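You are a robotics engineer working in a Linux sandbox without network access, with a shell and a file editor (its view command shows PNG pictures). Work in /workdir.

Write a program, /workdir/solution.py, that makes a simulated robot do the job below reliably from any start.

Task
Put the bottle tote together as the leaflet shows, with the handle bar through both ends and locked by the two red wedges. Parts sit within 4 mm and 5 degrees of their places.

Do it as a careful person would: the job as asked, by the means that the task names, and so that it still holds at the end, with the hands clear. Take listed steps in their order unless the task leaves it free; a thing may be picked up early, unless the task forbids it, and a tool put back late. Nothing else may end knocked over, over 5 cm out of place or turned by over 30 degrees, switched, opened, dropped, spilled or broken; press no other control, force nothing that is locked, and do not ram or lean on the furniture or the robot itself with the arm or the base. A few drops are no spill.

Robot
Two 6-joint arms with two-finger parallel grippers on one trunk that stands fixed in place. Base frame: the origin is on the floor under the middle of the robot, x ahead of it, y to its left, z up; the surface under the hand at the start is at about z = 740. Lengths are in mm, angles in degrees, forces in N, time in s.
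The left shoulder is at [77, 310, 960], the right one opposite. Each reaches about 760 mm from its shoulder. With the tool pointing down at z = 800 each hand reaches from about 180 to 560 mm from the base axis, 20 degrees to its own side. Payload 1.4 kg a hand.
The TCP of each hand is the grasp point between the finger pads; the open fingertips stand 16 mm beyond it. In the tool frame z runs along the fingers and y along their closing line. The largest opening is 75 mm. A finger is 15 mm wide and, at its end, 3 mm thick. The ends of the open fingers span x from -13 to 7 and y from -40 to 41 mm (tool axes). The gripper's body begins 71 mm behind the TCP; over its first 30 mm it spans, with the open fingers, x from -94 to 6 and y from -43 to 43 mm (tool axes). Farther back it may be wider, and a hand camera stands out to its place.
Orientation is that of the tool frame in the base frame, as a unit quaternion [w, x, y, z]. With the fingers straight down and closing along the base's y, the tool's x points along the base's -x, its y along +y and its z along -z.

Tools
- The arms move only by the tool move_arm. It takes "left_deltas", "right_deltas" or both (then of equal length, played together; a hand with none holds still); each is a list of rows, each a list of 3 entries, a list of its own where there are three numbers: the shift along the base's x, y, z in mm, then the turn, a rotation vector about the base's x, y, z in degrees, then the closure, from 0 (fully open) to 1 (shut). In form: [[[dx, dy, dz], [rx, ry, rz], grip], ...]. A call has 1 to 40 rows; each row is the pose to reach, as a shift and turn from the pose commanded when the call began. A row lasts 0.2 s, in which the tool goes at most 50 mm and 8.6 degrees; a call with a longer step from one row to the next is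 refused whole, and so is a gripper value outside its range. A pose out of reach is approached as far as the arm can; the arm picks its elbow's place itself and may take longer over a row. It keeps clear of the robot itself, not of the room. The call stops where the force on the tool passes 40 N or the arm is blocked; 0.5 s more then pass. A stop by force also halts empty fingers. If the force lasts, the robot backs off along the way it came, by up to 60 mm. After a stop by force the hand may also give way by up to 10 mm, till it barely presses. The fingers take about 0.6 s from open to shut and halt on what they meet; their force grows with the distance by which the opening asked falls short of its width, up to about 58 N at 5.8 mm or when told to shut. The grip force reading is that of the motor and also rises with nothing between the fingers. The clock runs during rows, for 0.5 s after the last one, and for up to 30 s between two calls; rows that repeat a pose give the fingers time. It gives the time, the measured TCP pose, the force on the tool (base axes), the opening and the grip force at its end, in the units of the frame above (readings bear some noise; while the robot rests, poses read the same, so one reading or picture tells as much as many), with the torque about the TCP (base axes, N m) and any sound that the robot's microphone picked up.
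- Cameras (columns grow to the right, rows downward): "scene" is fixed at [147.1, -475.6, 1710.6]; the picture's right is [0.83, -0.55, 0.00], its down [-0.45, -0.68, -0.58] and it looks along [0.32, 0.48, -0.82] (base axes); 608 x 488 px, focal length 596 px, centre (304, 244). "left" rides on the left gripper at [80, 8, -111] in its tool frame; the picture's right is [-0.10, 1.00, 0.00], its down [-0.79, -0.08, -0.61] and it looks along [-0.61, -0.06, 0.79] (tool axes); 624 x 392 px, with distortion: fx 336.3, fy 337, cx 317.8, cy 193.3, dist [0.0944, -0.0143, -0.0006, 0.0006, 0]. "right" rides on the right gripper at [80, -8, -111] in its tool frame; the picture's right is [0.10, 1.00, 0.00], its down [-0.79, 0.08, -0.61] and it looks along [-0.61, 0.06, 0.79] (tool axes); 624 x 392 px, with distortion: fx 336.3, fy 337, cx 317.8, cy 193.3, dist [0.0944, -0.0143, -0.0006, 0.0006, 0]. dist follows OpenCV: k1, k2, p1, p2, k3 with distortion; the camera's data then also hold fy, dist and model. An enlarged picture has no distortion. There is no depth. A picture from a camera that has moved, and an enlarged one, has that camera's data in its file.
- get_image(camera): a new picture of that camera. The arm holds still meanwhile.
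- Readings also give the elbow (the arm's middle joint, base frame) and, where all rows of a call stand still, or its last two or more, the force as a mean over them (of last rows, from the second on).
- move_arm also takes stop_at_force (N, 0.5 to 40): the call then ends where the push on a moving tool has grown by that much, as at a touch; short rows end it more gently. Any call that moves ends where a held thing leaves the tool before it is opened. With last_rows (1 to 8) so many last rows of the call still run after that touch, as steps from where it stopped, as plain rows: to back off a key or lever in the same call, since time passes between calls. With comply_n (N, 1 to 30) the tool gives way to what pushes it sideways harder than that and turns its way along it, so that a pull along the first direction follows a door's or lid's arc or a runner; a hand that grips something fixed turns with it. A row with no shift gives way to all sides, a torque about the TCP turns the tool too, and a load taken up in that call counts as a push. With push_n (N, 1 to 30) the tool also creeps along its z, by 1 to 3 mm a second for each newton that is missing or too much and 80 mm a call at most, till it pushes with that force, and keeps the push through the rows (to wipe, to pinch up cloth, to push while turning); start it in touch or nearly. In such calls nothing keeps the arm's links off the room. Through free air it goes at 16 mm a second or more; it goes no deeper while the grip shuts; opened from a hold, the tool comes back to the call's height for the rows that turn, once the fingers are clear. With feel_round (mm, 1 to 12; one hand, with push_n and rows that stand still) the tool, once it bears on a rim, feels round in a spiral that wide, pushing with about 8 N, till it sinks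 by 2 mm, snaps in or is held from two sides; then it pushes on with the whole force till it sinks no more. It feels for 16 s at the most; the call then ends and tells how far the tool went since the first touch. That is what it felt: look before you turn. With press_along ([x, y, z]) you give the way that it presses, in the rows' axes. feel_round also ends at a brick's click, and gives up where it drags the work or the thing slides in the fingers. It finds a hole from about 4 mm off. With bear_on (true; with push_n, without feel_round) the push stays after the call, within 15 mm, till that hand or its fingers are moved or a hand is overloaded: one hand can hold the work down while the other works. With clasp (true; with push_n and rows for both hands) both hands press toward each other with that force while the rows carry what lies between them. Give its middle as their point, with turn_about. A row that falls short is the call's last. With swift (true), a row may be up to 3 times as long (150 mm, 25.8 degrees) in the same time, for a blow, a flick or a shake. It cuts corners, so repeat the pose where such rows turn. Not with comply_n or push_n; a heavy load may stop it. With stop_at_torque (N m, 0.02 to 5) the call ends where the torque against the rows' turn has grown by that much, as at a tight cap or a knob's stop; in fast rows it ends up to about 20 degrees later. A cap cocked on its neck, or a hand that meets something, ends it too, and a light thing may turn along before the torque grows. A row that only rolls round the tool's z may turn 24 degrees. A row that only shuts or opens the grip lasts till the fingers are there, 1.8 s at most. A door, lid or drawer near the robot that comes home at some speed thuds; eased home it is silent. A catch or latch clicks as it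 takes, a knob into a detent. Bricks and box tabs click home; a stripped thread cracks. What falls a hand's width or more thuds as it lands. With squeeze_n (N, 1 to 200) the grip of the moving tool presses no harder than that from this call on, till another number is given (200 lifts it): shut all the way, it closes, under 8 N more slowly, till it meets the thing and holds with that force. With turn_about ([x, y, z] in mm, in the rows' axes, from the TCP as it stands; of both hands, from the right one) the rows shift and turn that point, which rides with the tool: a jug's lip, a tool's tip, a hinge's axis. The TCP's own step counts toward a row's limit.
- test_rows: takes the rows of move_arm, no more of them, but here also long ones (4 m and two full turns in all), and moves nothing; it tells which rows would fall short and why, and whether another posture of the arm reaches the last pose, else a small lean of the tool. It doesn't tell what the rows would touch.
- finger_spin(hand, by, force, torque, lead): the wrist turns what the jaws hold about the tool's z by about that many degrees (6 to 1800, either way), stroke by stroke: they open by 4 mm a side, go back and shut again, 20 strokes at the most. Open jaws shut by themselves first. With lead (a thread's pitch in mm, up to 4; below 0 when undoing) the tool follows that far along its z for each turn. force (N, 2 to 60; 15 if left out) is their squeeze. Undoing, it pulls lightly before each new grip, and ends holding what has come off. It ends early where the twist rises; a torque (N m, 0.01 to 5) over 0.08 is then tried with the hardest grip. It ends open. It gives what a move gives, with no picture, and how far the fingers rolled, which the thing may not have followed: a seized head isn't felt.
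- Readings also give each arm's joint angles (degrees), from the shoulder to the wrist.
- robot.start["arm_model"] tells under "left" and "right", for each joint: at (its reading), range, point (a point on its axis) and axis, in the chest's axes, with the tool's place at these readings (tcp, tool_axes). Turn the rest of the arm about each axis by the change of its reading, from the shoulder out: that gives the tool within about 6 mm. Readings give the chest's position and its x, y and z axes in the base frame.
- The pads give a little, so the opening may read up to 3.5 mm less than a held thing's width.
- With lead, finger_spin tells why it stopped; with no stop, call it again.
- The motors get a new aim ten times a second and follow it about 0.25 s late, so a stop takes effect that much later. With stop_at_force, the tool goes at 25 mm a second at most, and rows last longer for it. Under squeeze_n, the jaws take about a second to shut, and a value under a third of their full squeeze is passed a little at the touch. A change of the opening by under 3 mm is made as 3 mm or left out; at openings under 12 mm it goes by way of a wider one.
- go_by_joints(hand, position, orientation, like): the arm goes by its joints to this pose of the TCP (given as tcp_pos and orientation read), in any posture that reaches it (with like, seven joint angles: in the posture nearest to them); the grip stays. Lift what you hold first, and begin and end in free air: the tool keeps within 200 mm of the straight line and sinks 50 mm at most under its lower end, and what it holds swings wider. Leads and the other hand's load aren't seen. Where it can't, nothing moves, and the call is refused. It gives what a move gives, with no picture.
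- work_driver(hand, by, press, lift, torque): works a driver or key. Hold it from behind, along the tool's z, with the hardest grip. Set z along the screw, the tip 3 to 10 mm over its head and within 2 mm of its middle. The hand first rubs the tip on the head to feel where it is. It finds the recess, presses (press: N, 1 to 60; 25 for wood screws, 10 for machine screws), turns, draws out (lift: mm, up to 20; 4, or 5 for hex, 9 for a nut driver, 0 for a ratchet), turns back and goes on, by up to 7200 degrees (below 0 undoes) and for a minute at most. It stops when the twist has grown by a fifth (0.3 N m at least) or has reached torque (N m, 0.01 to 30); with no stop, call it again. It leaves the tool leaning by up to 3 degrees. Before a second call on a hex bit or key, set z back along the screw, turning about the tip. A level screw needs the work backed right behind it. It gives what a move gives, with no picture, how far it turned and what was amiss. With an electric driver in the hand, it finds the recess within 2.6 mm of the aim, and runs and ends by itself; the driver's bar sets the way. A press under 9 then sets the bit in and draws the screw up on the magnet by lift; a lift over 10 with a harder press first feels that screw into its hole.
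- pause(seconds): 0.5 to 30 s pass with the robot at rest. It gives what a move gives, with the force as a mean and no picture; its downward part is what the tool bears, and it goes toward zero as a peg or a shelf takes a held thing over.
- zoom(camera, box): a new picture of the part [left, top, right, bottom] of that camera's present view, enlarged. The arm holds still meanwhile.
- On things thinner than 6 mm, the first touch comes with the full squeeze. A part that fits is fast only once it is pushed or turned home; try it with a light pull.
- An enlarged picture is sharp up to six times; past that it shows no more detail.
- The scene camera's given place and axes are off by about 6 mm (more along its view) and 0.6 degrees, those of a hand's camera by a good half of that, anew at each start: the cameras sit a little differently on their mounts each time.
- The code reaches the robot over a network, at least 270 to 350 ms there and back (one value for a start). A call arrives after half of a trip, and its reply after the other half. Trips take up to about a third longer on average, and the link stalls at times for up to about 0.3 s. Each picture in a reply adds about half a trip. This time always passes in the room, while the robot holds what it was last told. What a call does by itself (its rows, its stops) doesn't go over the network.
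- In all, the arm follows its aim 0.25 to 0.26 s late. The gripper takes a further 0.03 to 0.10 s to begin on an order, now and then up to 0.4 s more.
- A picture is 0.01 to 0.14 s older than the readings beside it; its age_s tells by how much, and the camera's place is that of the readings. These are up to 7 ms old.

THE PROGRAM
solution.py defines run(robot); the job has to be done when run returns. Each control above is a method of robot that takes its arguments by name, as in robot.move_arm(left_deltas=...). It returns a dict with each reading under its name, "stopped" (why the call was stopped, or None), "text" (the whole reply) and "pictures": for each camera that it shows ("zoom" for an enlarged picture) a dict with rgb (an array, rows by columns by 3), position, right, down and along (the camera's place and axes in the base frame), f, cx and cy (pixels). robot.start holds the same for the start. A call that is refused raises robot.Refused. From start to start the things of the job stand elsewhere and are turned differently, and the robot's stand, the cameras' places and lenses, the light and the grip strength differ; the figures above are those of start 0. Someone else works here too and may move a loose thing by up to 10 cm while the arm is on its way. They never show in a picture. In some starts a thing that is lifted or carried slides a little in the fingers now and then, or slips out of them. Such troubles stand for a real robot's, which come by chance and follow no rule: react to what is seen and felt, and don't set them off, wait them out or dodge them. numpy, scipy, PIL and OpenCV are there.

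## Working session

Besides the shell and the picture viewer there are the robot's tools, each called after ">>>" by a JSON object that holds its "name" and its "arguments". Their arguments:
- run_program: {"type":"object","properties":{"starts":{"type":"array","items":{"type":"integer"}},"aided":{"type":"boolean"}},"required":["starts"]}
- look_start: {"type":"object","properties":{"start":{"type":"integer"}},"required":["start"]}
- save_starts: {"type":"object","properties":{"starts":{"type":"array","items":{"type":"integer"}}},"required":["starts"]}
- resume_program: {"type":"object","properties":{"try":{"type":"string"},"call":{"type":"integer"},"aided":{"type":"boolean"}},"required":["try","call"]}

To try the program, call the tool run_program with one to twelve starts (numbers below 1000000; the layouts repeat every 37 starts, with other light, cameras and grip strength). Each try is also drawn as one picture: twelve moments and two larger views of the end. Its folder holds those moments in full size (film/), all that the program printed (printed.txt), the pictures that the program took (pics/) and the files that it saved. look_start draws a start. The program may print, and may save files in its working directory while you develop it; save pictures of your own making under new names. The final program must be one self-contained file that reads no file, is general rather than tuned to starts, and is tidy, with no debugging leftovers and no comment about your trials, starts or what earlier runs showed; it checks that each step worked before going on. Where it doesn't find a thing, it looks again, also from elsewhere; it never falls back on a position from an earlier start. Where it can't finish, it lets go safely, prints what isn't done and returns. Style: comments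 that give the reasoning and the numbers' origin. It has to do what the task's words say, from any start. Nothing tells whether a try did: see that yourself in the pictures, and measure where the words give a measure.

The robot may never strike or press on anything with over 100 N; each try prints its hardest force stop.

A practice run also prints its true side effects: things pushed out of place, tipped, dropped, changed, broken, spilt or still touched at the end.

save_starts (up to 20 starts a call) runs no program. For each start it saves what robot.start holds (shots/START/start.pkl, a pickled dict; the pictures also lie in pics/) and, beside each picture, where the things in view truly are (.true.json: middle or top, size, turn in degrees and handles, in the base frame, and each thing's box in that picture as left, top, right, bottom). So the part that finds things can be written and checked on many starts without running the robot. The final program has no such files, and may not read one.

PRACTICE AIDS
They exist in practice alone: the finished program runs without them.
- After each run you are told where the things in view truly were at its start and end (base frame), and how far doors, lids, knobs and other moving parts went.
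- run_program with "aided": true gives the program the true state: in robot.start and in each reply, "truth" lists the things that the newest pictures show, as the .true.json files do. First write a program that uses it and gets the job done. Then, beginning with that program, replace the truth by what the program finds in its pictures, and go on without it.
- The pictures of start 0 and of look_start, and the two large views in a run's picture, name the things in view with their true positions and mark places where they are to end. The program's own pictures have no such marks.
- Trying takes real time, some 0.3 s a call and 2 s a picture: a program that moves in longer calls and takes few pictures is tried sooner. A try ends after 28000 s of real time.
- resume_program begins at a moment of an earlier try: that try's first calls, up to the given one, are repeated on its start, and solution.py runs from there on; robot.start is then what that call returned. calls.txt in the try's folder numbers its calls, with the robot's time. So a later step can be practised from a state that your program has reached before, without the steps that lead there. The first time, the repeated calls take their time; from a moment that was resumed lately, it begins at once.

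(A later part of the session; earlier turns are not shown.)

```bash
cd /workdir && ls -la . src dev runs && wc -l src/*.py && cat dev/build.sh
```

```text
.:
total 64
drwxr-xr-x  9 agent agent  4096 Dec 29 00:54 .
drwxr-xr-x 22 root  root   4096 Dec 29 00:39 ..
drwxr-xr-x  2 agent agent  4096 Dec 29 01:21 __pycache__
drwxr-xr-x  2 agent agent  4096 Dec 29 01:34 dev
drwxr-xr-x  2 agent agent  4096 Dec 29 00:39 pics
drwxr-xr-x 20 agent agent  4096 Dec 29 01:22 runs
drwxr-xr-x 22 agent agent  4096 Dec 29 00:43 shots
-rw-r--r--  1 agent agent 28616 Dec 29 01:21 solution.py
drwxr-xr-x  2 agent agent  4096 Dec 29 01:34 src
drwxr-xr-x  3 agent agent  4096 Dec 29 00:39 start0

dev:
total 343684
drwxr-xr-x 2 agent agent      4096 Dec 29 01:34 .
drwxr-xr-x 9 agent agent      4096 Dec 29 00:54 ..
-rwxr-xr-x 1 agent agent       130 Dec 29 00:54 build.sh
-rw-r--r-- 1 agent agent  85488276 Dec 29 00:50 calib0.pkl
-rw-r--r-- 1 agent agent      3310 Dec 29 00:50 calib0.py
-rw-r--r-- 1 agent agent      1094 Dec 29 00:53 calib1.pkl
-rw-r--r-- 1 agent agent      2735 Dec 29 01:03 dims.py
-rw-r--r-- 1 agent agent       874 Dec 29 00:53 draw.py
-rw-r--r-- 1 agent agent      2573 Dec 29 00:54 exp1.py
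-rw-r--r-- 1 agent agent      2760 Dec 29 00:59 exp2.py
-rw-r--r-- 1 agent agent      1918 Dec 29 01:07 exp3.py
-rw-r--r-- 1 agent agent      1875 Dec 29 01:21 exp4.py
-rw-r--r-- 1 agent agent      2756 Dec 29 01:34 fake.py
-rw-r--r-- 1 agent agent 266335599 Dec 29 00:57 hand1.pkl
-rw-r--r-- 1 agent agent      1532 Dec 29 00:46 kin.py
-rw-r--r-- 1 agent agent       372 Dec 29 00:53 lib.py
-rw-r--r-- 1 agent agent       718 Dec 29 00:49 mont.py
-rw-r--r-- 1 agent agent      1509 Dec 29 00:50 rectify.py
-rw-r--r-- 1 agent agent      1498 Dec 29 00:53 t1.py
-rw-r--r-- 1 agent agent      1404 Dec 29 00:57 t2.py
-rw-r--r-- 1 agent agent      1640 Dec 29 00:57 t3.py
-rw-r--r-- 1 agent agent      2053 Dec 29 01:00 t4.py
-rw-r--r-- 1 agent agent       331 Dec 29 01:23 t5.py
-rw-r--r-- 1 agent agent      1159 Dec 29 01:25 t6.py
-rw-r--r-- 1 agent agent      1319 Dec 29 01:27 t7.py
-rw-r--r-- 1 agent agent      2032 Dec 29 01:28 t8.py

runs:
total 80
drwxr-xr-x 20 agent agent 4096 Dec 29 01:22 .
drwxr-xr-x  9 agent agent 4096 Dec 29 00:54 ..
drwxr-xr-x  4 agent agent 4096 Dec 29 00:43 002_start0
drwxr-xr-x  4 agent agent 4096 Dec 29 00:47 003_start0
drwxr-xr-x  4 agent agent 4096 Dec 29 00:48 004_start0
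drwxr-xr-x  4 agent agent 4096 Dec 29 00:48 004_start1
drwxr-xr-x  4 agent agent 4096 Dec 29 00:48 004_start17
drwxr-xr-x  4 agent agent 4096 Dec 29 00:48 004_start3
drwxr-xr-x  4 agent agent 4096 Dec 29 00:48 004_start5
drwxr-xr-x  4 agent agent 4096 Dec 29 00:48 004_start7
drwxr-xr-x  4 agent agent 4096 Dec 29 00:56 005_start0
drwxr-xr-x  4 agent agent 4096 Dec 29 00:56 005_start16
drwxr-xr-x  4 agent agent 4096 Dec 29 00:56 005_start5
drwxr-xr-x  4 agent agent 4096 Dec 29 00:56 005_start7
drwxr-xr-x  4 agent agent 4096 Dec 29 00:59 006_start1
drwxr-xr-x  4 agent agent 4096 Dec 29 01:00 007_start1
drwxr-xr-x  4 agent agent 4096 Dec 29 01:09 008_start0
drwxr-xr-x  4 agent agent 4096 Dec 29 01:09 008_start5
drwxr-xr-x  4 agent agent 4096 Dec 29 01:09 008_start7
drwxr-xr-x  4 agent agent 4096 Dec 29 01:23 009_start0

src:
total 128
drwxr-xr-x 2 agent agent  4096 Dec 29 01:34 .
drwxr-xr-x 9 agent agent  4096 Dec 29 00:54 ..
-rw-r--r-- 1 agent agent  8995 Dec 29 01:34 10_geom.py
-rw-r--r-- 1 agent agent  3484 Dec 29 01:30 15_kit.py
-rw-r--r-- 1 agent agent 16532 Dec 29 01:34 20_vision.py
-rw-r--r-- 1 agent agent  6136 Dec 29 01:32 25_search.py
-rw-r--r-- 1 agent agent  4165 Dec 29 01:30 30_kin.py
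-rw-r--r-- 1 agent agent  7777 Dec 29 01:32 40_arm.py
-rw-r--r-- 1 agent agent  4465 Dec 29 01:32 45_jobs.py
-rw-r--r-- 1 agent agent 16786 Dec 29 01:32 50_plan.py
-rw-r--r-- 1 agent agent 12426 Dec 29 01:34 60_eyes.py
-rw-r--r-- 1 agent agent 14678 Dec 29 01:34 70_work.py
  217 src/10_geom.py
   55 src/15_kit.py
  300 src/20_vision.py
  107 src/25_search.py
   74 src/30_kin.py
  158 src/40_arm.py
   89 src/45_jobs.py
  333 src/50_plan.py
  237 src/60_eyes.py
  298 src/70_work.py
 1868 total
#!/bin/bash
# usage: build.sh extra files...
cd /workdir; cat src/[0-8]*.py "$@" > solution.py; python3 -m py_compile solution.py
```

```bash
cd /workdir && cat src/00*.py src/10_geom.py src/15_kit.py
```

```text
import copy
from contextlib import contextmanager

import cv2
import numpy as np
from scipy.linalg import block_diag
from scipy.sparse.csgraph import dijkstra
from scipy.spatial import ConvexHull
from scipy.spatial.transform import Rotation

# ---------------------------------------------------------------------------
# Poses and solids.  Lengths in mm, angles in degrees, poses as 4 x 4 matrices.
# ---------------------------------------------------------------------------

X, Y, Z = np.eye(3)
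RANDOM = np.random.default_rng(0)


def unit(v):
    return v / np.maximum(np.linalg.norm(v, axis=-1, keepdims=True), 1e-12)


def pose(at=(0, 0, 0), turn=(0, 0, 0)):
    """A pose from a position and a rotation vector or matrix."""
    T = np.eye(4)
    turn = np.asarray(turn, float)
    T[:3, :3] = turn if turn.ndim == 2 else Rotation.from_rotvec(turn, degrees=True).as_matrix()
    T[:3, 3] = at
    return T


def inv(T):
    return pose(-T[:3, 3] @ T[:3, :3], T[:3, :3].T)


def apply(T, points):
    return np.asarray(points, float) @ T[:3, :3].T + T[:3, 3]


def turn_of(T):
    return Rotation.from_matrix(T[:3, :3]).as_rotvec(degrees=True)


def moved(T, step, pivot=None):
    """T shifted by step[:3] and turned by step[3:] about pivot (its own origin by default)."""
    pivot = T[:3, 3] if pivot is None else np.asarray(pivot, float)
    return pose(pivot + step[:3], step[3:]) @ pose(-pivot) @ T


def shifted(T, by):
    return pose(by) @ T


def step_between(A, B, pivot=None):
    """The step for which moved(A, step, pivot) is B."""
    pivot = A[:3, 3] if pivot is None else np.asarray(pivot, float)
    D = B @ inv(A)
    return np.r_[apply(D, pivot) - pivot, turn_of(D)]


def between(A, B, count):
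    """count evenly spaced poses on the straight way from A to B, B being the last."""
    step = step_between(A, B)
    return [moved(A, step * (k + 1) / count) for k in range(count)]


def box(xs, ys, zs):
    return np.array([(x, y, z) for x in xs for y in ys for z in zs], float)


def slab(outline, thickness):
    """A convex outline in the x-z plane, made into a plate."""
    return np.array([(x, y, z) for x, z in outline for y in (-thickness / 2, thickness / 2)], float)


def both(*pieces, flip=(-1, 1, 1)):
    """The pieces and their mirror images."""
    return list(pieces) + [piece * flip for piece in pieces]


class Solid:
    """A union of convex pieces, each given by its corners, all of one material."""

    def __init__(self, pieces, material, outlined=True):
        self.pieces, self.material = pieces, material
        self.corners = np.vstack(pieces)
        self.centre = (self.corners.min(0) + self.corners.max(0)) / 2
        self.size = np.ptp(self.corners, axis=0)
        self.radius = np.linalg.norm(self.corners - self.centre, axis=1).max()
        faces = [np.unique(ConvexHull(piece).equations.round(6), axis=0) for piece in pieces]
        most = max(map(len, faces))
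        self.planes = np.array([np.vstack([f] + [f[:1]] * (most - len(f))) for f in faces])
        lines = [line for piece, f in zip(pieces, faces) for line in self._hull_edges(piece, f)]
        self.skin = np.unique(np.vstack([np.linspace(a, b, 2 + int(np.linalg.norm(b - a) / 9))
                                         for a, b in lines]).round(1), axis=0)
        filling = self.centre + self.size * (RANDOM.random((3000, 3)) - 0.5)
        self.filling = filling[self.distance(filling) < -0.5]
        edges = [run for line in lines for run in self._creases(*line)] if outlined else []
        self.edges = np.unique(np.reshape(edges, (-1, 2, 3)).round(2), axis=0)

    @staticmethod
    def _hull_edges(piece, faces):
        on = np.abs(piece @ faces[:, :3].T + faces[:, 3]) < 0.01
        piece, on = piece[on.sum(1) >= 3], on[on.sum(1) >= 3]
        return [sorted((piece[i], piece[j]), key=tuple) for i in range(len(piece)) for j in range(i)
                if (on[i] & on[j]).sum() >= 2 and np.abs(piece[i] - piece[j]).max() > 0.01]

    def _creases(self, a, b):
        """The stretches of a piece's edge that are edges of the whole solid, not seams in a face."""
        along = unit(b - a)
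        u = unit(np.cross(along, (0.3, 0.5, 0.8)))
        angles = np.arange(24)[:, None] * np.pi / 12
        ring = 0.1 * (np.cos(angles) * u + np.sin(angles) * np.cross(along, u))
        stops = np.linspace(a, b, 2 + min(int(np.linalg.norm(b - a) * 2), 230))
        inside = self.distance(((stops[1:] + stops[:-1]) / 2)[:, None] + ring) < 1e-4
        sharp = ~np.isin(inside.sum(1), (12, 24))
        bounds = np.flatnonzero(np.diff(np.r_[0, sharp, 0])).reshape(-1, 2)
        return [stops[run] for run in bounds if np.linalg.norm(np.diff(stops[run], axis=0)) > 2]

    def distance(self, points):
        """How far points lie outside (at the least); negative inside."""
        heights = self.planes[..., :3] @ points.reshape(-1, 3).T + self.planes[..., 3:]
        return heights.max(1).min(0).reshape(points.shape[:-1])

    def hit(self, origin, rays):
        """For each ray, the multiple of it at which it enters the solid, and the normal there."""
        normals = self.planes[..., :3]
        slope = (rays @ normals.reshape(-1, 3).T).reshape(len(rays), *normals.shape[:2]) + 1e-12
        reach = -(normals @ origin + self.planes[..., 3]) / slope
        entries = np.where(slope < 0, reach, -np.inf)
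        enter, leave = entries.max(2), np.where(slope > 0, reach, np.inf).min(2)
        enter[(enter >= leave) | (enter <= 0)] = np.inf
        each, piece = np.arange(len(rays)), enter.argmin(1)
        return enter[each, piece], normals[piece, entries[each, piece].argmax(1)]


class Frame:
    """A pose in the world that may ride on another frame, as a held part rides on a hand."""

    def __init__(self, T=np.eye(4), parent=None, pivot=(0, 0, 0)):
        self.parent, self.local, self.pivot = parent, T, np.asarray(pivot, float)

    @property
    def T(self):
        return self.local if self.parent is None else self.parent.T @ self.local

    @T.setter
    def T(self, T):
        self.local = T if self.parent is None else inv(self.parent.T) @ T

    @property
    def centre(self):
        return apply(self.T, self.pivot)

    def ride_on(self, parent):
        T = self.T
        self.parent = parent
        self.T = T

    def rides_on(self, other):
        return self is other or (self.parent is not None and self.parent.rides_on(other))


class Body(Frame):
    """A solid somewhere in the world."""

    def __init__(self, name, solid, T=np.eye(4), parent=None):
        super().__init__(T, parent, solid.centre)
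        self.name, self.solid = name, solid


def cast(origin, rays, bodies):
    """What each ray meets first: depth, index of the body (-1: none) and normal."""
    depth, which, normal = np.full(len(rays), np.inf), np.full(len(rays), -1), np.zeros((len(rays), 3))
    directions = unit(rays)
    for index, body in enumerate(bodies):
        T = body.T
        to_body = apply(T, body.solid.centre) - origin
        near = np.flatnonzero(to_body @ to_body - (directions @ to_body) ** 2 < body.solid.radius ** 2)
        if len(near):
            reach, facing = body.solid.hit((origin - T[:3, 3]) @ T[:3, :3], rays[near] @ T[:3, :3])
            first = reach < depth[near]
            near = near[first]
            depth[near], which[near], normal[near] = reach[first], index, facing[first] @ T[:3, :3].T
    return depth, which, normal


class Obstacles:
    """Solids at fixed poses, laid out for quick tests of how far other solids stay from them."""

    def __init__(self, placed):
        self.placed = placed
        most = max(solid.planes.shape[1] for solid, _ in placed)
        self.planes = np.concatenate([np.pad(solid.planes, ((0, 0), (0, most - solid.planes.shape[1]), (0, 0)), "edge")
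                                      @ inv(T) for solid, T in placed])
        pieces = [apply(T, piece) for solid, T in placed for piece in solid.pieces]
        self.low, self.high = np.array([p.min(0) for p in pieces]), np.array([p.max(0) for p in pieces])
        self.skin = np.vstack([apply(T, solid.skin) for solid, T in placed]).T.copy()

    def gap(self, placed, enough):
        """The least distance of the placed solids from these, counted no farther than enough."""
        least = enough
        for solid, T in placed:
            corners = apply(T, solid.corners)
            low, high = corners.min(0) - least, corners.max(0) + least
            planes = self.planes[((self.low < high) & (self.high > low)).all(1)]
            if len(planes):
                planes = planes @ T
                least = min(least, (planes[..., :3] @ solid.skin.T + planes[..., 3:]).max(1).min())
                near = self.skin[:, ((self.skin > low[:, None]) & (self.skin < high[:, None])).all(0)]
                if near.size:
                    least = min(least, solid.distance((near.T - T[:3, 3]) @ T[:3, :3]).min())
            if least < -3:
                break
        return least


# ---------------------------------------------------------------------------
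# The kit, measured in enlarged pictures.  A part's x runs along it, its y
# through its thickness, and its origin is the middle of its lower edge.  The
# world's origin is on the board under the middle of the tote's floor, with
# axes like the robot's.  Every joint has 1.5 mm of play.
# ---------------------------------------------------------------------------

END = Solid([box((-55, 55), (-6, 6), (0, 8)), box((-85, 85), (-6, 6), (8, 68)),
             box((-62.25, 62.25), (-6, 6), (68, 88)), slab([(-50, 88), (50, 88), (28, 150), (-28, 150)], 12),
             slab([(-28, 174), (28, 174), (28, 179), (20, 187), (-20, 187), (-28, 179)], 12)]
            + both(box((73.75, 85), (-6, 6), (68, 88)), box((11, 28), (-6, 6), (150, 174))), "cherry")
LONG = Solid([box((-87, 87), (-4, 4), (0, 41))] + both(box((4.75, 87), (-4, 4), (41, 76))), "pine")
SHORT = Solid([box((-61.5, 61.5), (-4, 4), (34, 68))] + both(box((4.75, 61.5), (-4, 4), (0, 34))), "pine")
RAIL = Solid([box((-115, 115), (-5, 5), (20, 40)), box((-87.25, 87.25), (-5, 5), (0, 20))]
             + both(box((100.75, 115), (-5, 5), (0, 20))), "walnut")
BAR = Solid([box((-100, 100), (-10, 10), (0, 22))]
            + both(np.vstack([box((113.5, 125), (-10, 10), (0, 22)), box((128,), (-7, 7), (3, 19))]),
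                   *both(box((100, 113.5), (4.25, 10), (0, 22)), flip=(1, -1, 1))), "pine")
WEDGE = Solid([slab([(-11, 30), (11, 30), (11, 60), (7, 64), (-7, 64), (-11, 60)], 12),
               box((-3.5, 3.5), (-6, 6), (0, 30))], "red")

FLOOR = Solid([box((-85, 85), (-115, 115), (0, 10))]
              + both(box((-55.75, 55.75), (100.75, 115), (10, 18)), flip=(1, -1, 1))
              + both(box((55.75, 85), (-115, 115), (10, 18)), box((4.75, 55.75), (-87.25, 87.25), (10, 18))), "cherry")
BOARD = Solid([box((-105, 195), (-420, 420), (-15, 0))], "board")
TABLE = Solid([box((-330, 430), (-600, 600), (-45, -15))], "table", outlined=False)
# The leaflet's stand and the scrap pan behind the board, drawn large enough to hold them wherever they stand.
PROPS = Solid([np.vstack([box((220, 400), (-135, 355), (-15,)), box((355, 400), (-135, 355), (265,))]),
               box((210, 320), (-345, -195), (-15, 16))], None, outlined=False)

ALONG_Y = (0, 0, -90)
STORED = {"far end": (END, pose((-15, 255, 0))), "near end": (END, pose((-15, 320, 0))),
          "long divider": (LONG, pose((30, -280, 0), ALONG_Y)), "short divider": (SHORT, pose((-25, 190, 0))),
          "rail 1": (RAIL, pose((-80, -280, 0), ALONG_Y)), "rail 2": (RAIL, pose((-25, -280, 0), ALONG_Y)),
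          "bar": (BAR, pose((165, -280, 12), ALONG_Y)),
          "wedge 1": (WEDGE, pose((-70, 385, 3))), "wedge 2": (WEDGE, pose((0, 385, 3)))}


def holder(name):
    """The two strips between which a plate stands."""
    solid, T = STORED[name]
    inner = solid.size[1] / 2 + 1
    return [apply(T, strip) for strip in both(box((-45, 45), (inner, inner + 10), (0, 18)), flip=(1, -1, 1))]


HOLDERS = Solid([strip for name in list(STORED)[:6] for strip in holder(name)]
                + both(box((86, 101), (-60, 60), (0, 12))) + both(box((-50, 50), (116, 131), (0, 12)), flip=(1, -1, 1))
                + [box((143, 187), (y - 6, y + 6), (0, 12)) for y in (-210, -350)]
                + [box((-95, 25), (367, 403), (0, 33))], "oak")



THINNEST = 3.5  # the dividers are 8 mm thick and the opening may read 3.5 mm less: below this the hand is empty

cat: 'src/00*.py': No such file or directory
```

```bash
cd /workdir && cat src/20_vision.py src/25_search.py
```

```text
# ---------------------------------------------------------------------------
# Seeing.  The edges of the modelled bodies are projected into the pictures and
# the poses of cameras and parts are adjusted till they lie on the real edges.
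# ---------------------------------------------------------------------------

# Hue of each material as (log red/green, log blue/green), which shading and shadows
# hardly change, and how far it strays.
HUES = {"cherry": (0.52, -0.41, 0.2), "walnut": (0.26, -0.21, 0.16), "pine": (0.15, -0.33, 0.16),
        "red": (0.88, -0.32, 0.28), "oak": (0.29, -0.41, 0.16), "board": (0.02, -0.04, 0.16),
        "table": (-0.18, -0.19, 0.14), "robot": (0, 0, 0.16), None: (0.1, -0.15, 0.6)}


def hue(rgb):
    # The offset keeps the grain of dark pixels from turning into colour.
    logs = np.log(rgb + 8.0)
    return logs[..., (0, 2)] - logs[..., 1:2]


class Camera(Frame):
    def __init__(self, name, T, parent=None, picture=None):
        super().__init__(T, parent)
        self.name, self.tint = name, np.zeros(2)
        self.whole = picture and View(self, picture)

    def window(self, points):
        """The box of the picture's shape that takes in the points; None if their middle is out of sight."""
        view = self.whole
        pixels, depth = view.project(points)
        if depth.min() < 20 or not view.shows(pixels.mean(0), 10):
            return None
        low, high = np.clip(view.raw(pixels).min(0), 0, view.size), np.clip(view.raw(pixels).max(0), 0, view.size)
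        half = view.size / 2 * np.clip(((high - low) / view.size).max(), 1 / 6, 1)  # sharp up to six times
        middle = np.clip((low + high) / 2, half, view.size - half)
        return [int(edge) for edge in np.r_[middle - half, middle + half]]


class View:
    """One picture of a camera.  Pixels are those of an ideal pinhole; the lens is undone on reading."""

    def __init__(self, camera, picture, screens=()):
        self.picture = picture
        self.screens = list(screens)  # the robot's own bodies, which may be in the way
        self.camera, self.f, self.fy = camera, picture["f"], picture.get("fy", picture["f"])
        self.middle = np.array([picture["cx"], picture["cy"]])
        self.lens = picture.get("dist")
        self.rgb = cv2.GaussianBlur(picture["rgb"].astype(np.float32), (0, 0), 0.7)
        self.size = np.array(self.rgb.shape[1::-1])

    def frozen(self):
        """A copy that stays true when the robot moves on."""
        view = copy.copy(self)
        view.camera = Camera(self.camera.name, self.camera.T)
        view.camera.tint = self.camera.tint
        view.screens = [Body(body.name, body.solid, body.T) for body in self.screens]
        return view

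    def project(self, points):
        seen = apply(inv(self.camera.T), points)
        return self.middle + self.f * seen[..., :2] / np.maximum(seen[..., 2:], 1e-6), seen[..., 2]

    def rays(self, pixels):
        """Directions of the pixels, scaled to a depth of one."""
        flat = (np.reshape(pixels, (-1, 2)) - self.middle) / self.f
        return np.c_[flat, np.ones(len(flat))] @ self.camera.T[:3, :3].T

    def raw(self, pixels):
        """Where the pixels lie in the picture as taken (OpenCV's lens model)."""
        if self.lens is None:
            return pixels
        x, y = np.moveaxis(np.clip((pixels - self.middle) / self.f, -1.3, 1.3), -1, 0)
        k1, k2, p1, p2, k3 = self.lens[:5]
        r2 = x * x + y * y
        swell = 1 + r2 * (k1 + r2 * (k2 + r2 * k3))
        return self.middle + np.stack([self.f * (x * swell + 2 * p1 * x * y + p2 * (r2 + 2 * x * x)),
                                       self.fy * (y * swell + 2 * p2 * x * y + p1 * (r2 + 2 * y * y))], -1)

    def shows(self, pixels, border=4):
        raw = self.raw(pixels)
        return ((raw > border) & (raw < self.size - border)).all(-1)

    def colours(self, pixels):
        grid = (self.raw(pixels).reshape(len(pixels), -1, 2) - 0.5).astype(np.float32)
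        return cv2.remap(self.rgb, grid, None, cv2.INTER_LINEAR,
                         borderMode=cv2.BORDER_REPLICATE).reshape(*pixels.shape[:-1], 3)


class Marks:
    """Short stretches of the bodies' edges that a view should show, and the edges found near them."""

    LENGTH = 22  # px: long enough to average out grain, short enough to stand a few degrees of turn
    KEPT = 6     # candidate edges per stretch

    def __init__(self, view, bodies, wanted):
        self.view, self.bodies = view, bodies + view.screens
        bodies = self.bodies
        ends, owner = [np.zeros((0, 2, 3))], [np.zeros(0, int)]
        for index, body in enumerate(bodies):
            if body in wanted and len(body.solid.edges):
                ends.append(self._cut(apply(body.T, body.solid.edges)))
                owner.append(np.full(len(ends[-1]), index))
        ends, owner = np.concatenate(ends), np.concatenate(owner)
        pixels, depth = view.project(ends)
        span = pixels[:, 1] - pixels[:, 0]
        across = unit(span[:, ::-1] * (-1, 1))
        # Rays on both sides of a stretch, near both of its ends, tell whether it shows and between what.
        probes = (pixels.mean(1)[:, None, None] + np.array([-0.35, 0.35])[:, None, None] * span[:, None, None]
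                  + np.array([-1.2, 1.2])[:, None] * across[:, None, None])
        reach, which, normal = cast(view.camera.T[:3, 3], view.rays(probes), bodies)
        reach, which, normal = reach.reshape(-1, 2, 2), which.reshape(-1, 2, 2), normal.reshape(-1, 2, 2, 3)
        own_depth = depth @ np.array([[0.85, 0.15], [0.15, 0.85]])
        slack = (1 + 5 * own_depth / view.f)[..., None]
        gap = reach - own_depth[..., None]
        shown = ((gap > -slack).all((1, 2)) & ((gap < slack) & (which == owner[:, None, None])).any(2).all(1)
                 & (which[:, 0] == which[:, 1]).all(1))
        # Between like faces of one material there is next to nothing to see.
        looks = np.array([HUES[b.solid.material] for b in bodies] + [HUES[None]])[which[:, 0]]
        alike = (looks[:, 0] == looks[:, 1]).all(1)
        shown &= ~(alike & ((normal[:, 0, 0] * normal[:, 0, 1]).sum(1) > 0.9))
        self.owner, self.point, self.looks = owner[shown], ends.mean(1)[shown], looks[shown]
        self.pixel, self.span, self.across = pixels.mean(1)[shown], span[shown], across[shown]
        self.depth, self.alike = depth.mean(1)[shown], alike[shown]

    def _cut(self, edges):
        pixels, depth = self.view.project(edges)
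        length = np.linalg.norm(edges[:, 1] - edges[:, 0], axis=1)
        apparent = np.where(depth.min(1) > 30, np.linalg.norm(pixels[:, 1] - pixels[:, 0], axis=1), 1e4)
        count = np.clip(np.round(apparent / self.LENGTH), 1, np.maximum(length // 3, 1)).astype(int)
        edge = np.repeat(np.arange(len(edges)), count)
        start = np.arange(len(edge)) - np.repeat(np.cumsum(count) - count, count)
        share = (start[:, None] + np.array([0.06, 0.94])) / count[edge, None]
        ends = edges[edge, :1] + share[..., None] * (edges[edge, 1:] - edges[edge, :1])
        pixels, depth = self.view.project(ends)
        return ends[self.view.shows(pixels).all(1) & (depth > 30).all(1)
                    & (np.linalg.norm(pixels[:, 1] - pixels[:, 0], axis=1) > 4)]

    def slopes(self, frames):
        """How far each stretch moves across itself (px) per mm and degree of each frame's step."""
        view = self.view
        flat = (self.pixel - view.middle) / view.f
        push = (np.c_[self.across, -(self.across * flat).sum(1)] @ view.camera.T[:3, :3].T
                * (view.f / self.depth)[:, None])
        columns = []
        for frame in frames:
            carried = np.array([body.rides_on(frame) for body in self.bodies], float)[self.owner]
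            sign = (carried - view.camera.rides_on(frame))[:, None]
            columns += [sign * push, sign * np.radians(np.cross(self.point - frame.centre, push))]
        self.scale = np.linalg.norm(push, axis=1)
        return np.hstack(columns)

    def search(self, radius):
        """Find the colour steps within radius px of each stretch, and rate them by contrast and hue."""
        offsets = np.arange(-radius - 4, radius + 5.0)
        pixels = (self.pixel[:, None, None] + offsets[:, None, None] * self.across[:, None, None]
                  + np.linspace(-0.45, 0.45, 9)[:, None] * self.span[:, None, None])
        profile = self.view.colours(pixels).mean(2)
        step = np.linalg.norm(profile[:, 2:] - profile[:, :-2], axis=2)
        before, here, after = step[:, 2:-4], step[:, 3:-3], step[:, 4:-2]
        sides = np.stack([profile[:, :-8] + profile[:, 1:-7] + profile[:, 2:-6],
                          profile[:, 6:-2] + profile[:, 7:-1] + profile[:, 8:]], 2) / 3
        contrast = here / (profile[:, 4:-4].mean(2) + 25)
        hues = hue(sides) - self.view.camera.tint
        astray = (np.linalg.norm(hues - self.looks[:, None, :, :2], axis=3) / self.looks[:, None, :, 2]) ** 2
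        merit = contrast ** 2 / (contrast ** 2 + 0.12 ** 2) / (1 + astray ** 2 / 2).prod(2)
        merit *= (here > before) & (here >= after) & self.view.shows(pixels[:, 4:-4, 4], 3)
        place = offsets[4:-4] + np.clip((before - after) / (2 * (before - 2 * here + after) - 1e-9), -0.5, 0.5)
        best = np.argsort(-merit, axis=1)[:, :self.KEPT]
        self.sides = np.take_along_axis(sides, best[..., None, None], 1)
        return np.take_along_axis(place, best, 1), np.take_along_axis(merit, best, 1)


def agree(slopes, places, merits, spread, noise, tries):
    """The step of the frames on which most stretches agree, by trial of many guided guesses.

    A guess takes a few stretches one after another, draws for each one of the edges that are still
    possible, and narrows its own uncertainty by it (a Kalman update)."""
    count = len(spread)
    mean, cover = np.zeros((tries, count)), np.tile(spread, (tries, 1, 1))
    chance = merits.max(1) ** 2 / (merits.sum(1) + 0.3) + 1e-6
    each = np.arange(tries)
    for _ in range(2 * count + 4):
        # Of a handful of stretches, the one that is still least foreseeable tells the most.
        offer = RANDOM.choice(len(slopes), (tries, 3), p=chance / chance.sum())
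        doubt = ((slopes[offer] @ cover) * slopes[offer]).sum(2) / noise[offer] ** 2
        pick = offer[each, doubt.argmax(1)]
        row = slopes[pick]
        gain = (cover @ row[..., None])[..., 0]
        variance = (gain * row).sum(1) + noise[pick] ** 2
        miss = places[pick] - (row * mean).sum(1)[:, None]
        odds = np.c_[merits[pick] * np.exp(-miss ** 2 / (2 * variance[:, None])), np.full(tries, 0.04)]
        drawn = (odds.cumsum(1) < RANDOM.random((tries, 1)) * odds.sum(1, keepdims=True)).sum(1)
        taken = (drawn < miss.shape[1]) / variance
        mean += gain * (taken * miss[each, np.minimum(drawn, miss.shape[1] - 1)])[:, None]
        cover -= gain[:, :, None] * gain[:, None] * taken[:, None, None]
    mean[0] = 0

    def score(steps):
        miss = (places - (steps @ slopes.T)[..., None]) / noise[:, None]
        fit = (merits * np.maximum(1 - miss ** 2 / 4, 0)).max(2)
        return np.log1p(fit / 0.25).sum(1) - (steps @ np.linalg.inv(spread) * steps).sum(1)

    leaders = mean[np.argsort(-score(mean))[:8]]
    leaders = np.array([settle(slopes, places, merits, spread, noise, s, np.zeros(count))[0] for s in leaders])
    return leaders[score(leaders).argmax()]


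def settle(slopes, places, merits, spread, noise, step, expected):
    """Robust least squares on the nearest good edge of each stretch, starting from step."""
    stiffness = np.linalg.inv(spread)
    each = np.arange(len(slopes))
    for _ in range(6):
        miss = (places - (slopes @ step)[:, None]) / noise[:, None]
        trust = merits / (merits + 0.15) * np.maximum(1 - miss ** 2 / 9, 0) ** 2
        best = trust.argmax(1)
        # Neighbouring stretches err together, so each counts as a third of a measurement.
        weighted = slopes.T * trust[each, best] / (3 * noise ** 2)
        cover = np.linalg.inv(weighted @ slopes + stiffness)
        step = cover @ (weighted @ places[each, best] + stiffness @ expected)
    return step, cover, trust[each, best], best


def doubt(mm, degrees):
    """Covariance of a pose that is good to so many mm and degrees (one number or one per axis)."""
    return np.diag(np.r_[np.broadcast_to(mm, 3), np.broadcast_to(degrees, 3)].astype(float) ** 2)


def doubt_about(T, cover, pivot):
    """A covariance that is given in the axes of T and about its origin, for steps about pivot instead."""
    R = T[:3, :3]
    carry = np.block([[R, np.radians(np.cross(R.T, pivot - T[:3, 3])).T], [np.zeros((3, 3)), R]])
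    return carry @ cover @ carry.T


def placement(picture):
    """The camera's pose in the robot's frame, as the picture's data give it."""
    axes = np.array([picture["right"], picture["down"], picture["along"]]).T
    return pose(picture["position"], Rotation.from_matrix(axes).as_matrix())


class Fit:
    """Adjusts the free frames ({frame: covariance}) till the wanted bodies' edges match the views."""

    def __init__(self, views, bodies, free, wanted=None, search=True, expected=None):
        self.frames = list(free)
        self.spread = block_diag(*free.values())
        self.views, self.bodies, self.wanted = views, bodies, bodies if wanted is None else wanted
        self.start = [(expected or {}).get(frame, frame.local) for frame in self.frames]
        self.cover, self.marks, self.trust = self.spread, [], []
        for coarse in ([True] if search else []) + [False, False]:
            self._improve(coarse)

    def _improve(self, coarse):
        self.marks = [m for m in (Marks(view, self.bodies, self.wanted) for view in self.views) if len(m.owner)]
        if not self.marks:
            return
        slopes, places, merits, noise = [], [], [], []
        for marks in self.marks:
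            slopes.append(marks.slopes(self.frames))
            wander = np.sqrt(((slopes[-1] @ self.spread) * slopes[-1]).sum(1))
            radius = int(np.clip(2.5 * np.percentile(wander, 80), 5, 110)) if coarse else 5
            place, merit = marks.search(radius)
            places.append(place)
            merits.append(merit)
            # Edges are found to half a pixel; the parts' eased corners blur them by a fifth of a mm.
            noise.append(np.hypot(1 + radius / 100 if coarse else 0.5, 0.2 * marks.scale))
        slopes, places, merits, noise = (np.concatenate(a) for a in (slopes, places, merits, noise))
        step, expected = np.zeros(len(self.spread)), []
        for frame, start in zip(self.frames, self.start):
            expected.append(step_between(frame.T, frame.T @ inv(frame.local) @ start, frame.centre))
        if coarse:
            step = agree(slopes, places, merits, self.spread, noise, 300)
        else:
            step, self.cover, trust, best = settle(slopes, places, merits, self.spread, noise, step,
                                                   np.concatenate(expected))
            cuts = np.cumsum([len(m.owner) for m in self.marks])[:-1]
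            self.trust, self.best = np.split(trust, cuts), np.split(best, cuts)
        after = [inv(f.T @ inv(f.local)) @ moved(f.T, s, f.centre) for f, s in zip(self.frames, step.reshape(-1, 6))]
        for frame, local in zip(self.frames, after):
            frame.local = local

    def support(self, bodies=None, camera=None):
        """How many stretches of these bodies were found where they belong, and their share of all."""
        found = [t[[bodies is None or m.bodies[i] in bodies for i in m.owner]] > 0.3
                 for m, t in zip(self.marks, self.trust) if camera in (None, m.view.camera)]
        found = np.concatenate(found + [np.zeros(0, bool)])
        return int(found.sum()), found.sum() / max(len(found), 1)

    def learn_tints(self):
        """Each camera has a colour cast of its own; the faces beside the edges that were found give it."""
        for marks, trust, best in zip(self.marks, self.trust, self.best):
            sides = marks.sides[np.arange(len(best)), best]
            known = (trust > 0.3)[:, None] & (marks.looks[..., 2] < 0.3) & (sides.mean(2) > 50)
            if known.sum() > 60:
                camera = marks.view.camera
                camera.tint = (camera.tint + np.median((hue(sides) - marks.looks[..., :2])[known], axis=0)) / 2

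    def doubt_of(self, frame):
        at = 6 * self.frames.index(frame)
        return self.cover[at:at + 6, at:at + 6]


# ---------------------------------------------------------------------------
# Searching by colour, for what may be too far from its expected place for the
# edges to lock on: the board at the start, and parts that lie about.
# ---------------------------------------------------------------------------

UPRIGHTS = Rotation.create_group("O").as_matrix()  # the 24 ways of putting a box down


def hue_misfit(view, colours, looks):
    return (np.linalg.norm(hue(colours) - view.camera.tint - looks[..., :2], axis=-1) / looks[..., 2]) ** 2


def likely_stands(view, bodies, height):
    """Poses of the robot in the world at which the view's colours match the bodies as seen from above.

    The view's camera is still in the robot's frame; height is that of the board."""
    above = np.array([0, 0, 3000.0])
    rays = box(np.arange(-160, 250, 22), np.arange(-470, 480, 22), (0,)) - above
    reach, which, _ = cast(above, rays, bodies)
    points = above + reach[:, None] * rays
    looks = np.array([HUES[body.solid.material] for body in bodies])[which]
    places = box(np.arange(300, 700, 10), np.arange(-250, 260, 10), (height,))
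    found = []
    for yaw in range(-24, 25, 3):
        pixels, _ = view.project(apply(pose(turn=Z * yaw), points) + places[:, None])
        score = (np.exp(-hue_misfit(view, view.colours(pixels), looks)) * view.shows(pixels)).sum(1)
        found.append((score.max(), yaw, places[score.argmax()]))
    return [inv(pose(place, Z * yaw)) for _, yaw, place in sorted(found, reverse=True)[:3]]


def colour_share(body, views, bodies):
    """Of the places where the views should show the body, how many there are and what share has its colour."""
    matches = [np.zeros(0, bool)]
    for view in views:
        pixels, depth = view.project(apply(body.T, body.solid.filling[:150]))
        pixels = pixels[view.shows(pixels) & (depth > 30)]
        if len(pixels):
            pixels = pixels[cast(view.camera.T[:3, 3], view.rays(pixels), bodies + view.screens)[1] == bodies.index(body)]
        if len(pixels):
            matches.append(hue_misfit(view, view.colours(pixels), np.array(HUES[body.solid.material])) < 1)
    matches = np.concatenate(matches)
    return len(matches), matches.sum() / max(len(matches), 1)


class Stains:
    """Where a view shows a material that the known bodies don't account for."""

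    GRID = 3  # px

    def __init__(self, view, bodies, material):
        self.view, bodies = view, bodies + view.screens
        self.pixels = np.stack(np.meshgrid(*(np.arange(0, n, self.GRID) + 1.5 for n in view.size)), -1)
        depth, which, _ = cast(view.camera.T[:3, 3], view.rays(self.pixels), bodies)
        self.depth = depth.reshape(self.pixels.shape[:2])
        looks = np.array([HUES[b.solid.material] for b in bodies] + [HUES[None]])[which.reshape(self.depth.shape)]
        colours = view.colours(self.pixels)
        sought = hue_misfit(view, colours, np.array(HUES[material]))
        # From 1 for the sought colour where another was expected, to -1 for any other colour.
        self.worth = np.clip(np.minimum(hue_misfit(view, colours, looks), 2.5) + 0.15 - 1.5 * sought, -1, 1)
        self.worth *= view.shows(self.pixels) & np.isfinite(self.depth) & (looks[..., 2] < 0.3)

    def at(self, points):
        pixels, depth = self.view.project(points)
        column, row = np.moveaxis(np.clip(pixels / self.GRID, 0, np.subtract(self.depth.shape[::-1], 1)).astype(int), -1, 0)
        return self.worth[row, column] * (depth > 30) * (depth < self.depth[row, column] + 6)

    def draw(self, count):
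        """Points that could be what stains the view, at up to 100 mm before the known surfaces."""
        chance = cv2.erode(np.maximum(self.worth, 0), np.ones((2, 2))).ravel() ** 2 + 1e-9
        drawn = RANDOM.choice(len(chance), count, p=chance / chance.sum())
        depth = np.minimum(self.depth.ravel()[drawn], 3000) - 100 * RANDOM.random(count) ** 2
        return self.view.camera.T[:3, 3] + depth[:, None] * self.view.rays(self.pixels.reshape(-1, 2)[drawn])


def likely_poses(solid, views, bodies):
    """Poses at which the solid fills the stains of all the views, by breeding from the best of many guesses."""
    stains = [Stains(view, bodies, solid.material) for view in views]
    inside = solid.filling[:120] - solid.centre
    surfaces = [body for body in bodies if body.solid in (TABLE, BOARD, FLOOR)]

    def ranked(turns, centres):
        points = inside @ turns.transpose(0, 2, 1) + centres[:, None]
        sunk = sum(body.solid.distance(apply(inv(body.T), points[:, :30])) < -2 for body in surfaces)
        score = sum(stain.at(points).mean(1) for stain in stains) - len(stains) * (sunk + (points[:, :30, 2] < -40)).mean(1)
        order = np.argsort(-score)
        return turns[order], centres[order], score[order]

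    centres = np.vstack([stain.draw(6000 // len(stains)) for stain in stains])
    count = len(centres)
    turns = (Rotation.from_rotvec(Z * RANDOM.uniform(0, 7, (count, 1))).as_matrix() @ UPRIGHTS[RANDOM.integers(24, size=count)])
    centres -= (turns @ inside[RANDOM.integers(len(inside), size=count), :, None])[..., 0]
    turns, centres, score = ranked(turns, centres)
    for kept in (400, 300, 200, 150, 100, 80, 60, 60, 60, 60, 60, 60):
        parents = RANDOM.integers(kept, size=2000)
        vigour = 10 ** RANDOM.uniform(-1.2, 0, (2000, 1))
        # A part looks much the same when it is turned over, so a share of the offspring is.
        flips = UPRIGHTS[RANDOM.integers(24, size=2000)]
        flips[RANDOM.random(2000) > 0.3] = np.eye(3)
        nudges = Rotation.from_rotvec(vigour * RANDOM.normal(size=(2000, 3)) * (10, 10, 20), degrees=True).as_matrix()
        turns, centres, score = ranked(
            np.concatenate([turns[:kept], nudges @ turns[parents] @ flips]),
            np.concatenate([centres[:kept], centres[parents] + vigour * RANDOM.normal(size=(2000, 3)) * (18, 18, 8)]))
    best = pose(centres[0], turns[0])
    overturned = [best @ pose(turn=turn) @ pose(-solid.centre) for turn in (0 * X, 90 * X, 180 * X, 270 * X)]
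    return overturned if score[0] > 0.1 else []
```

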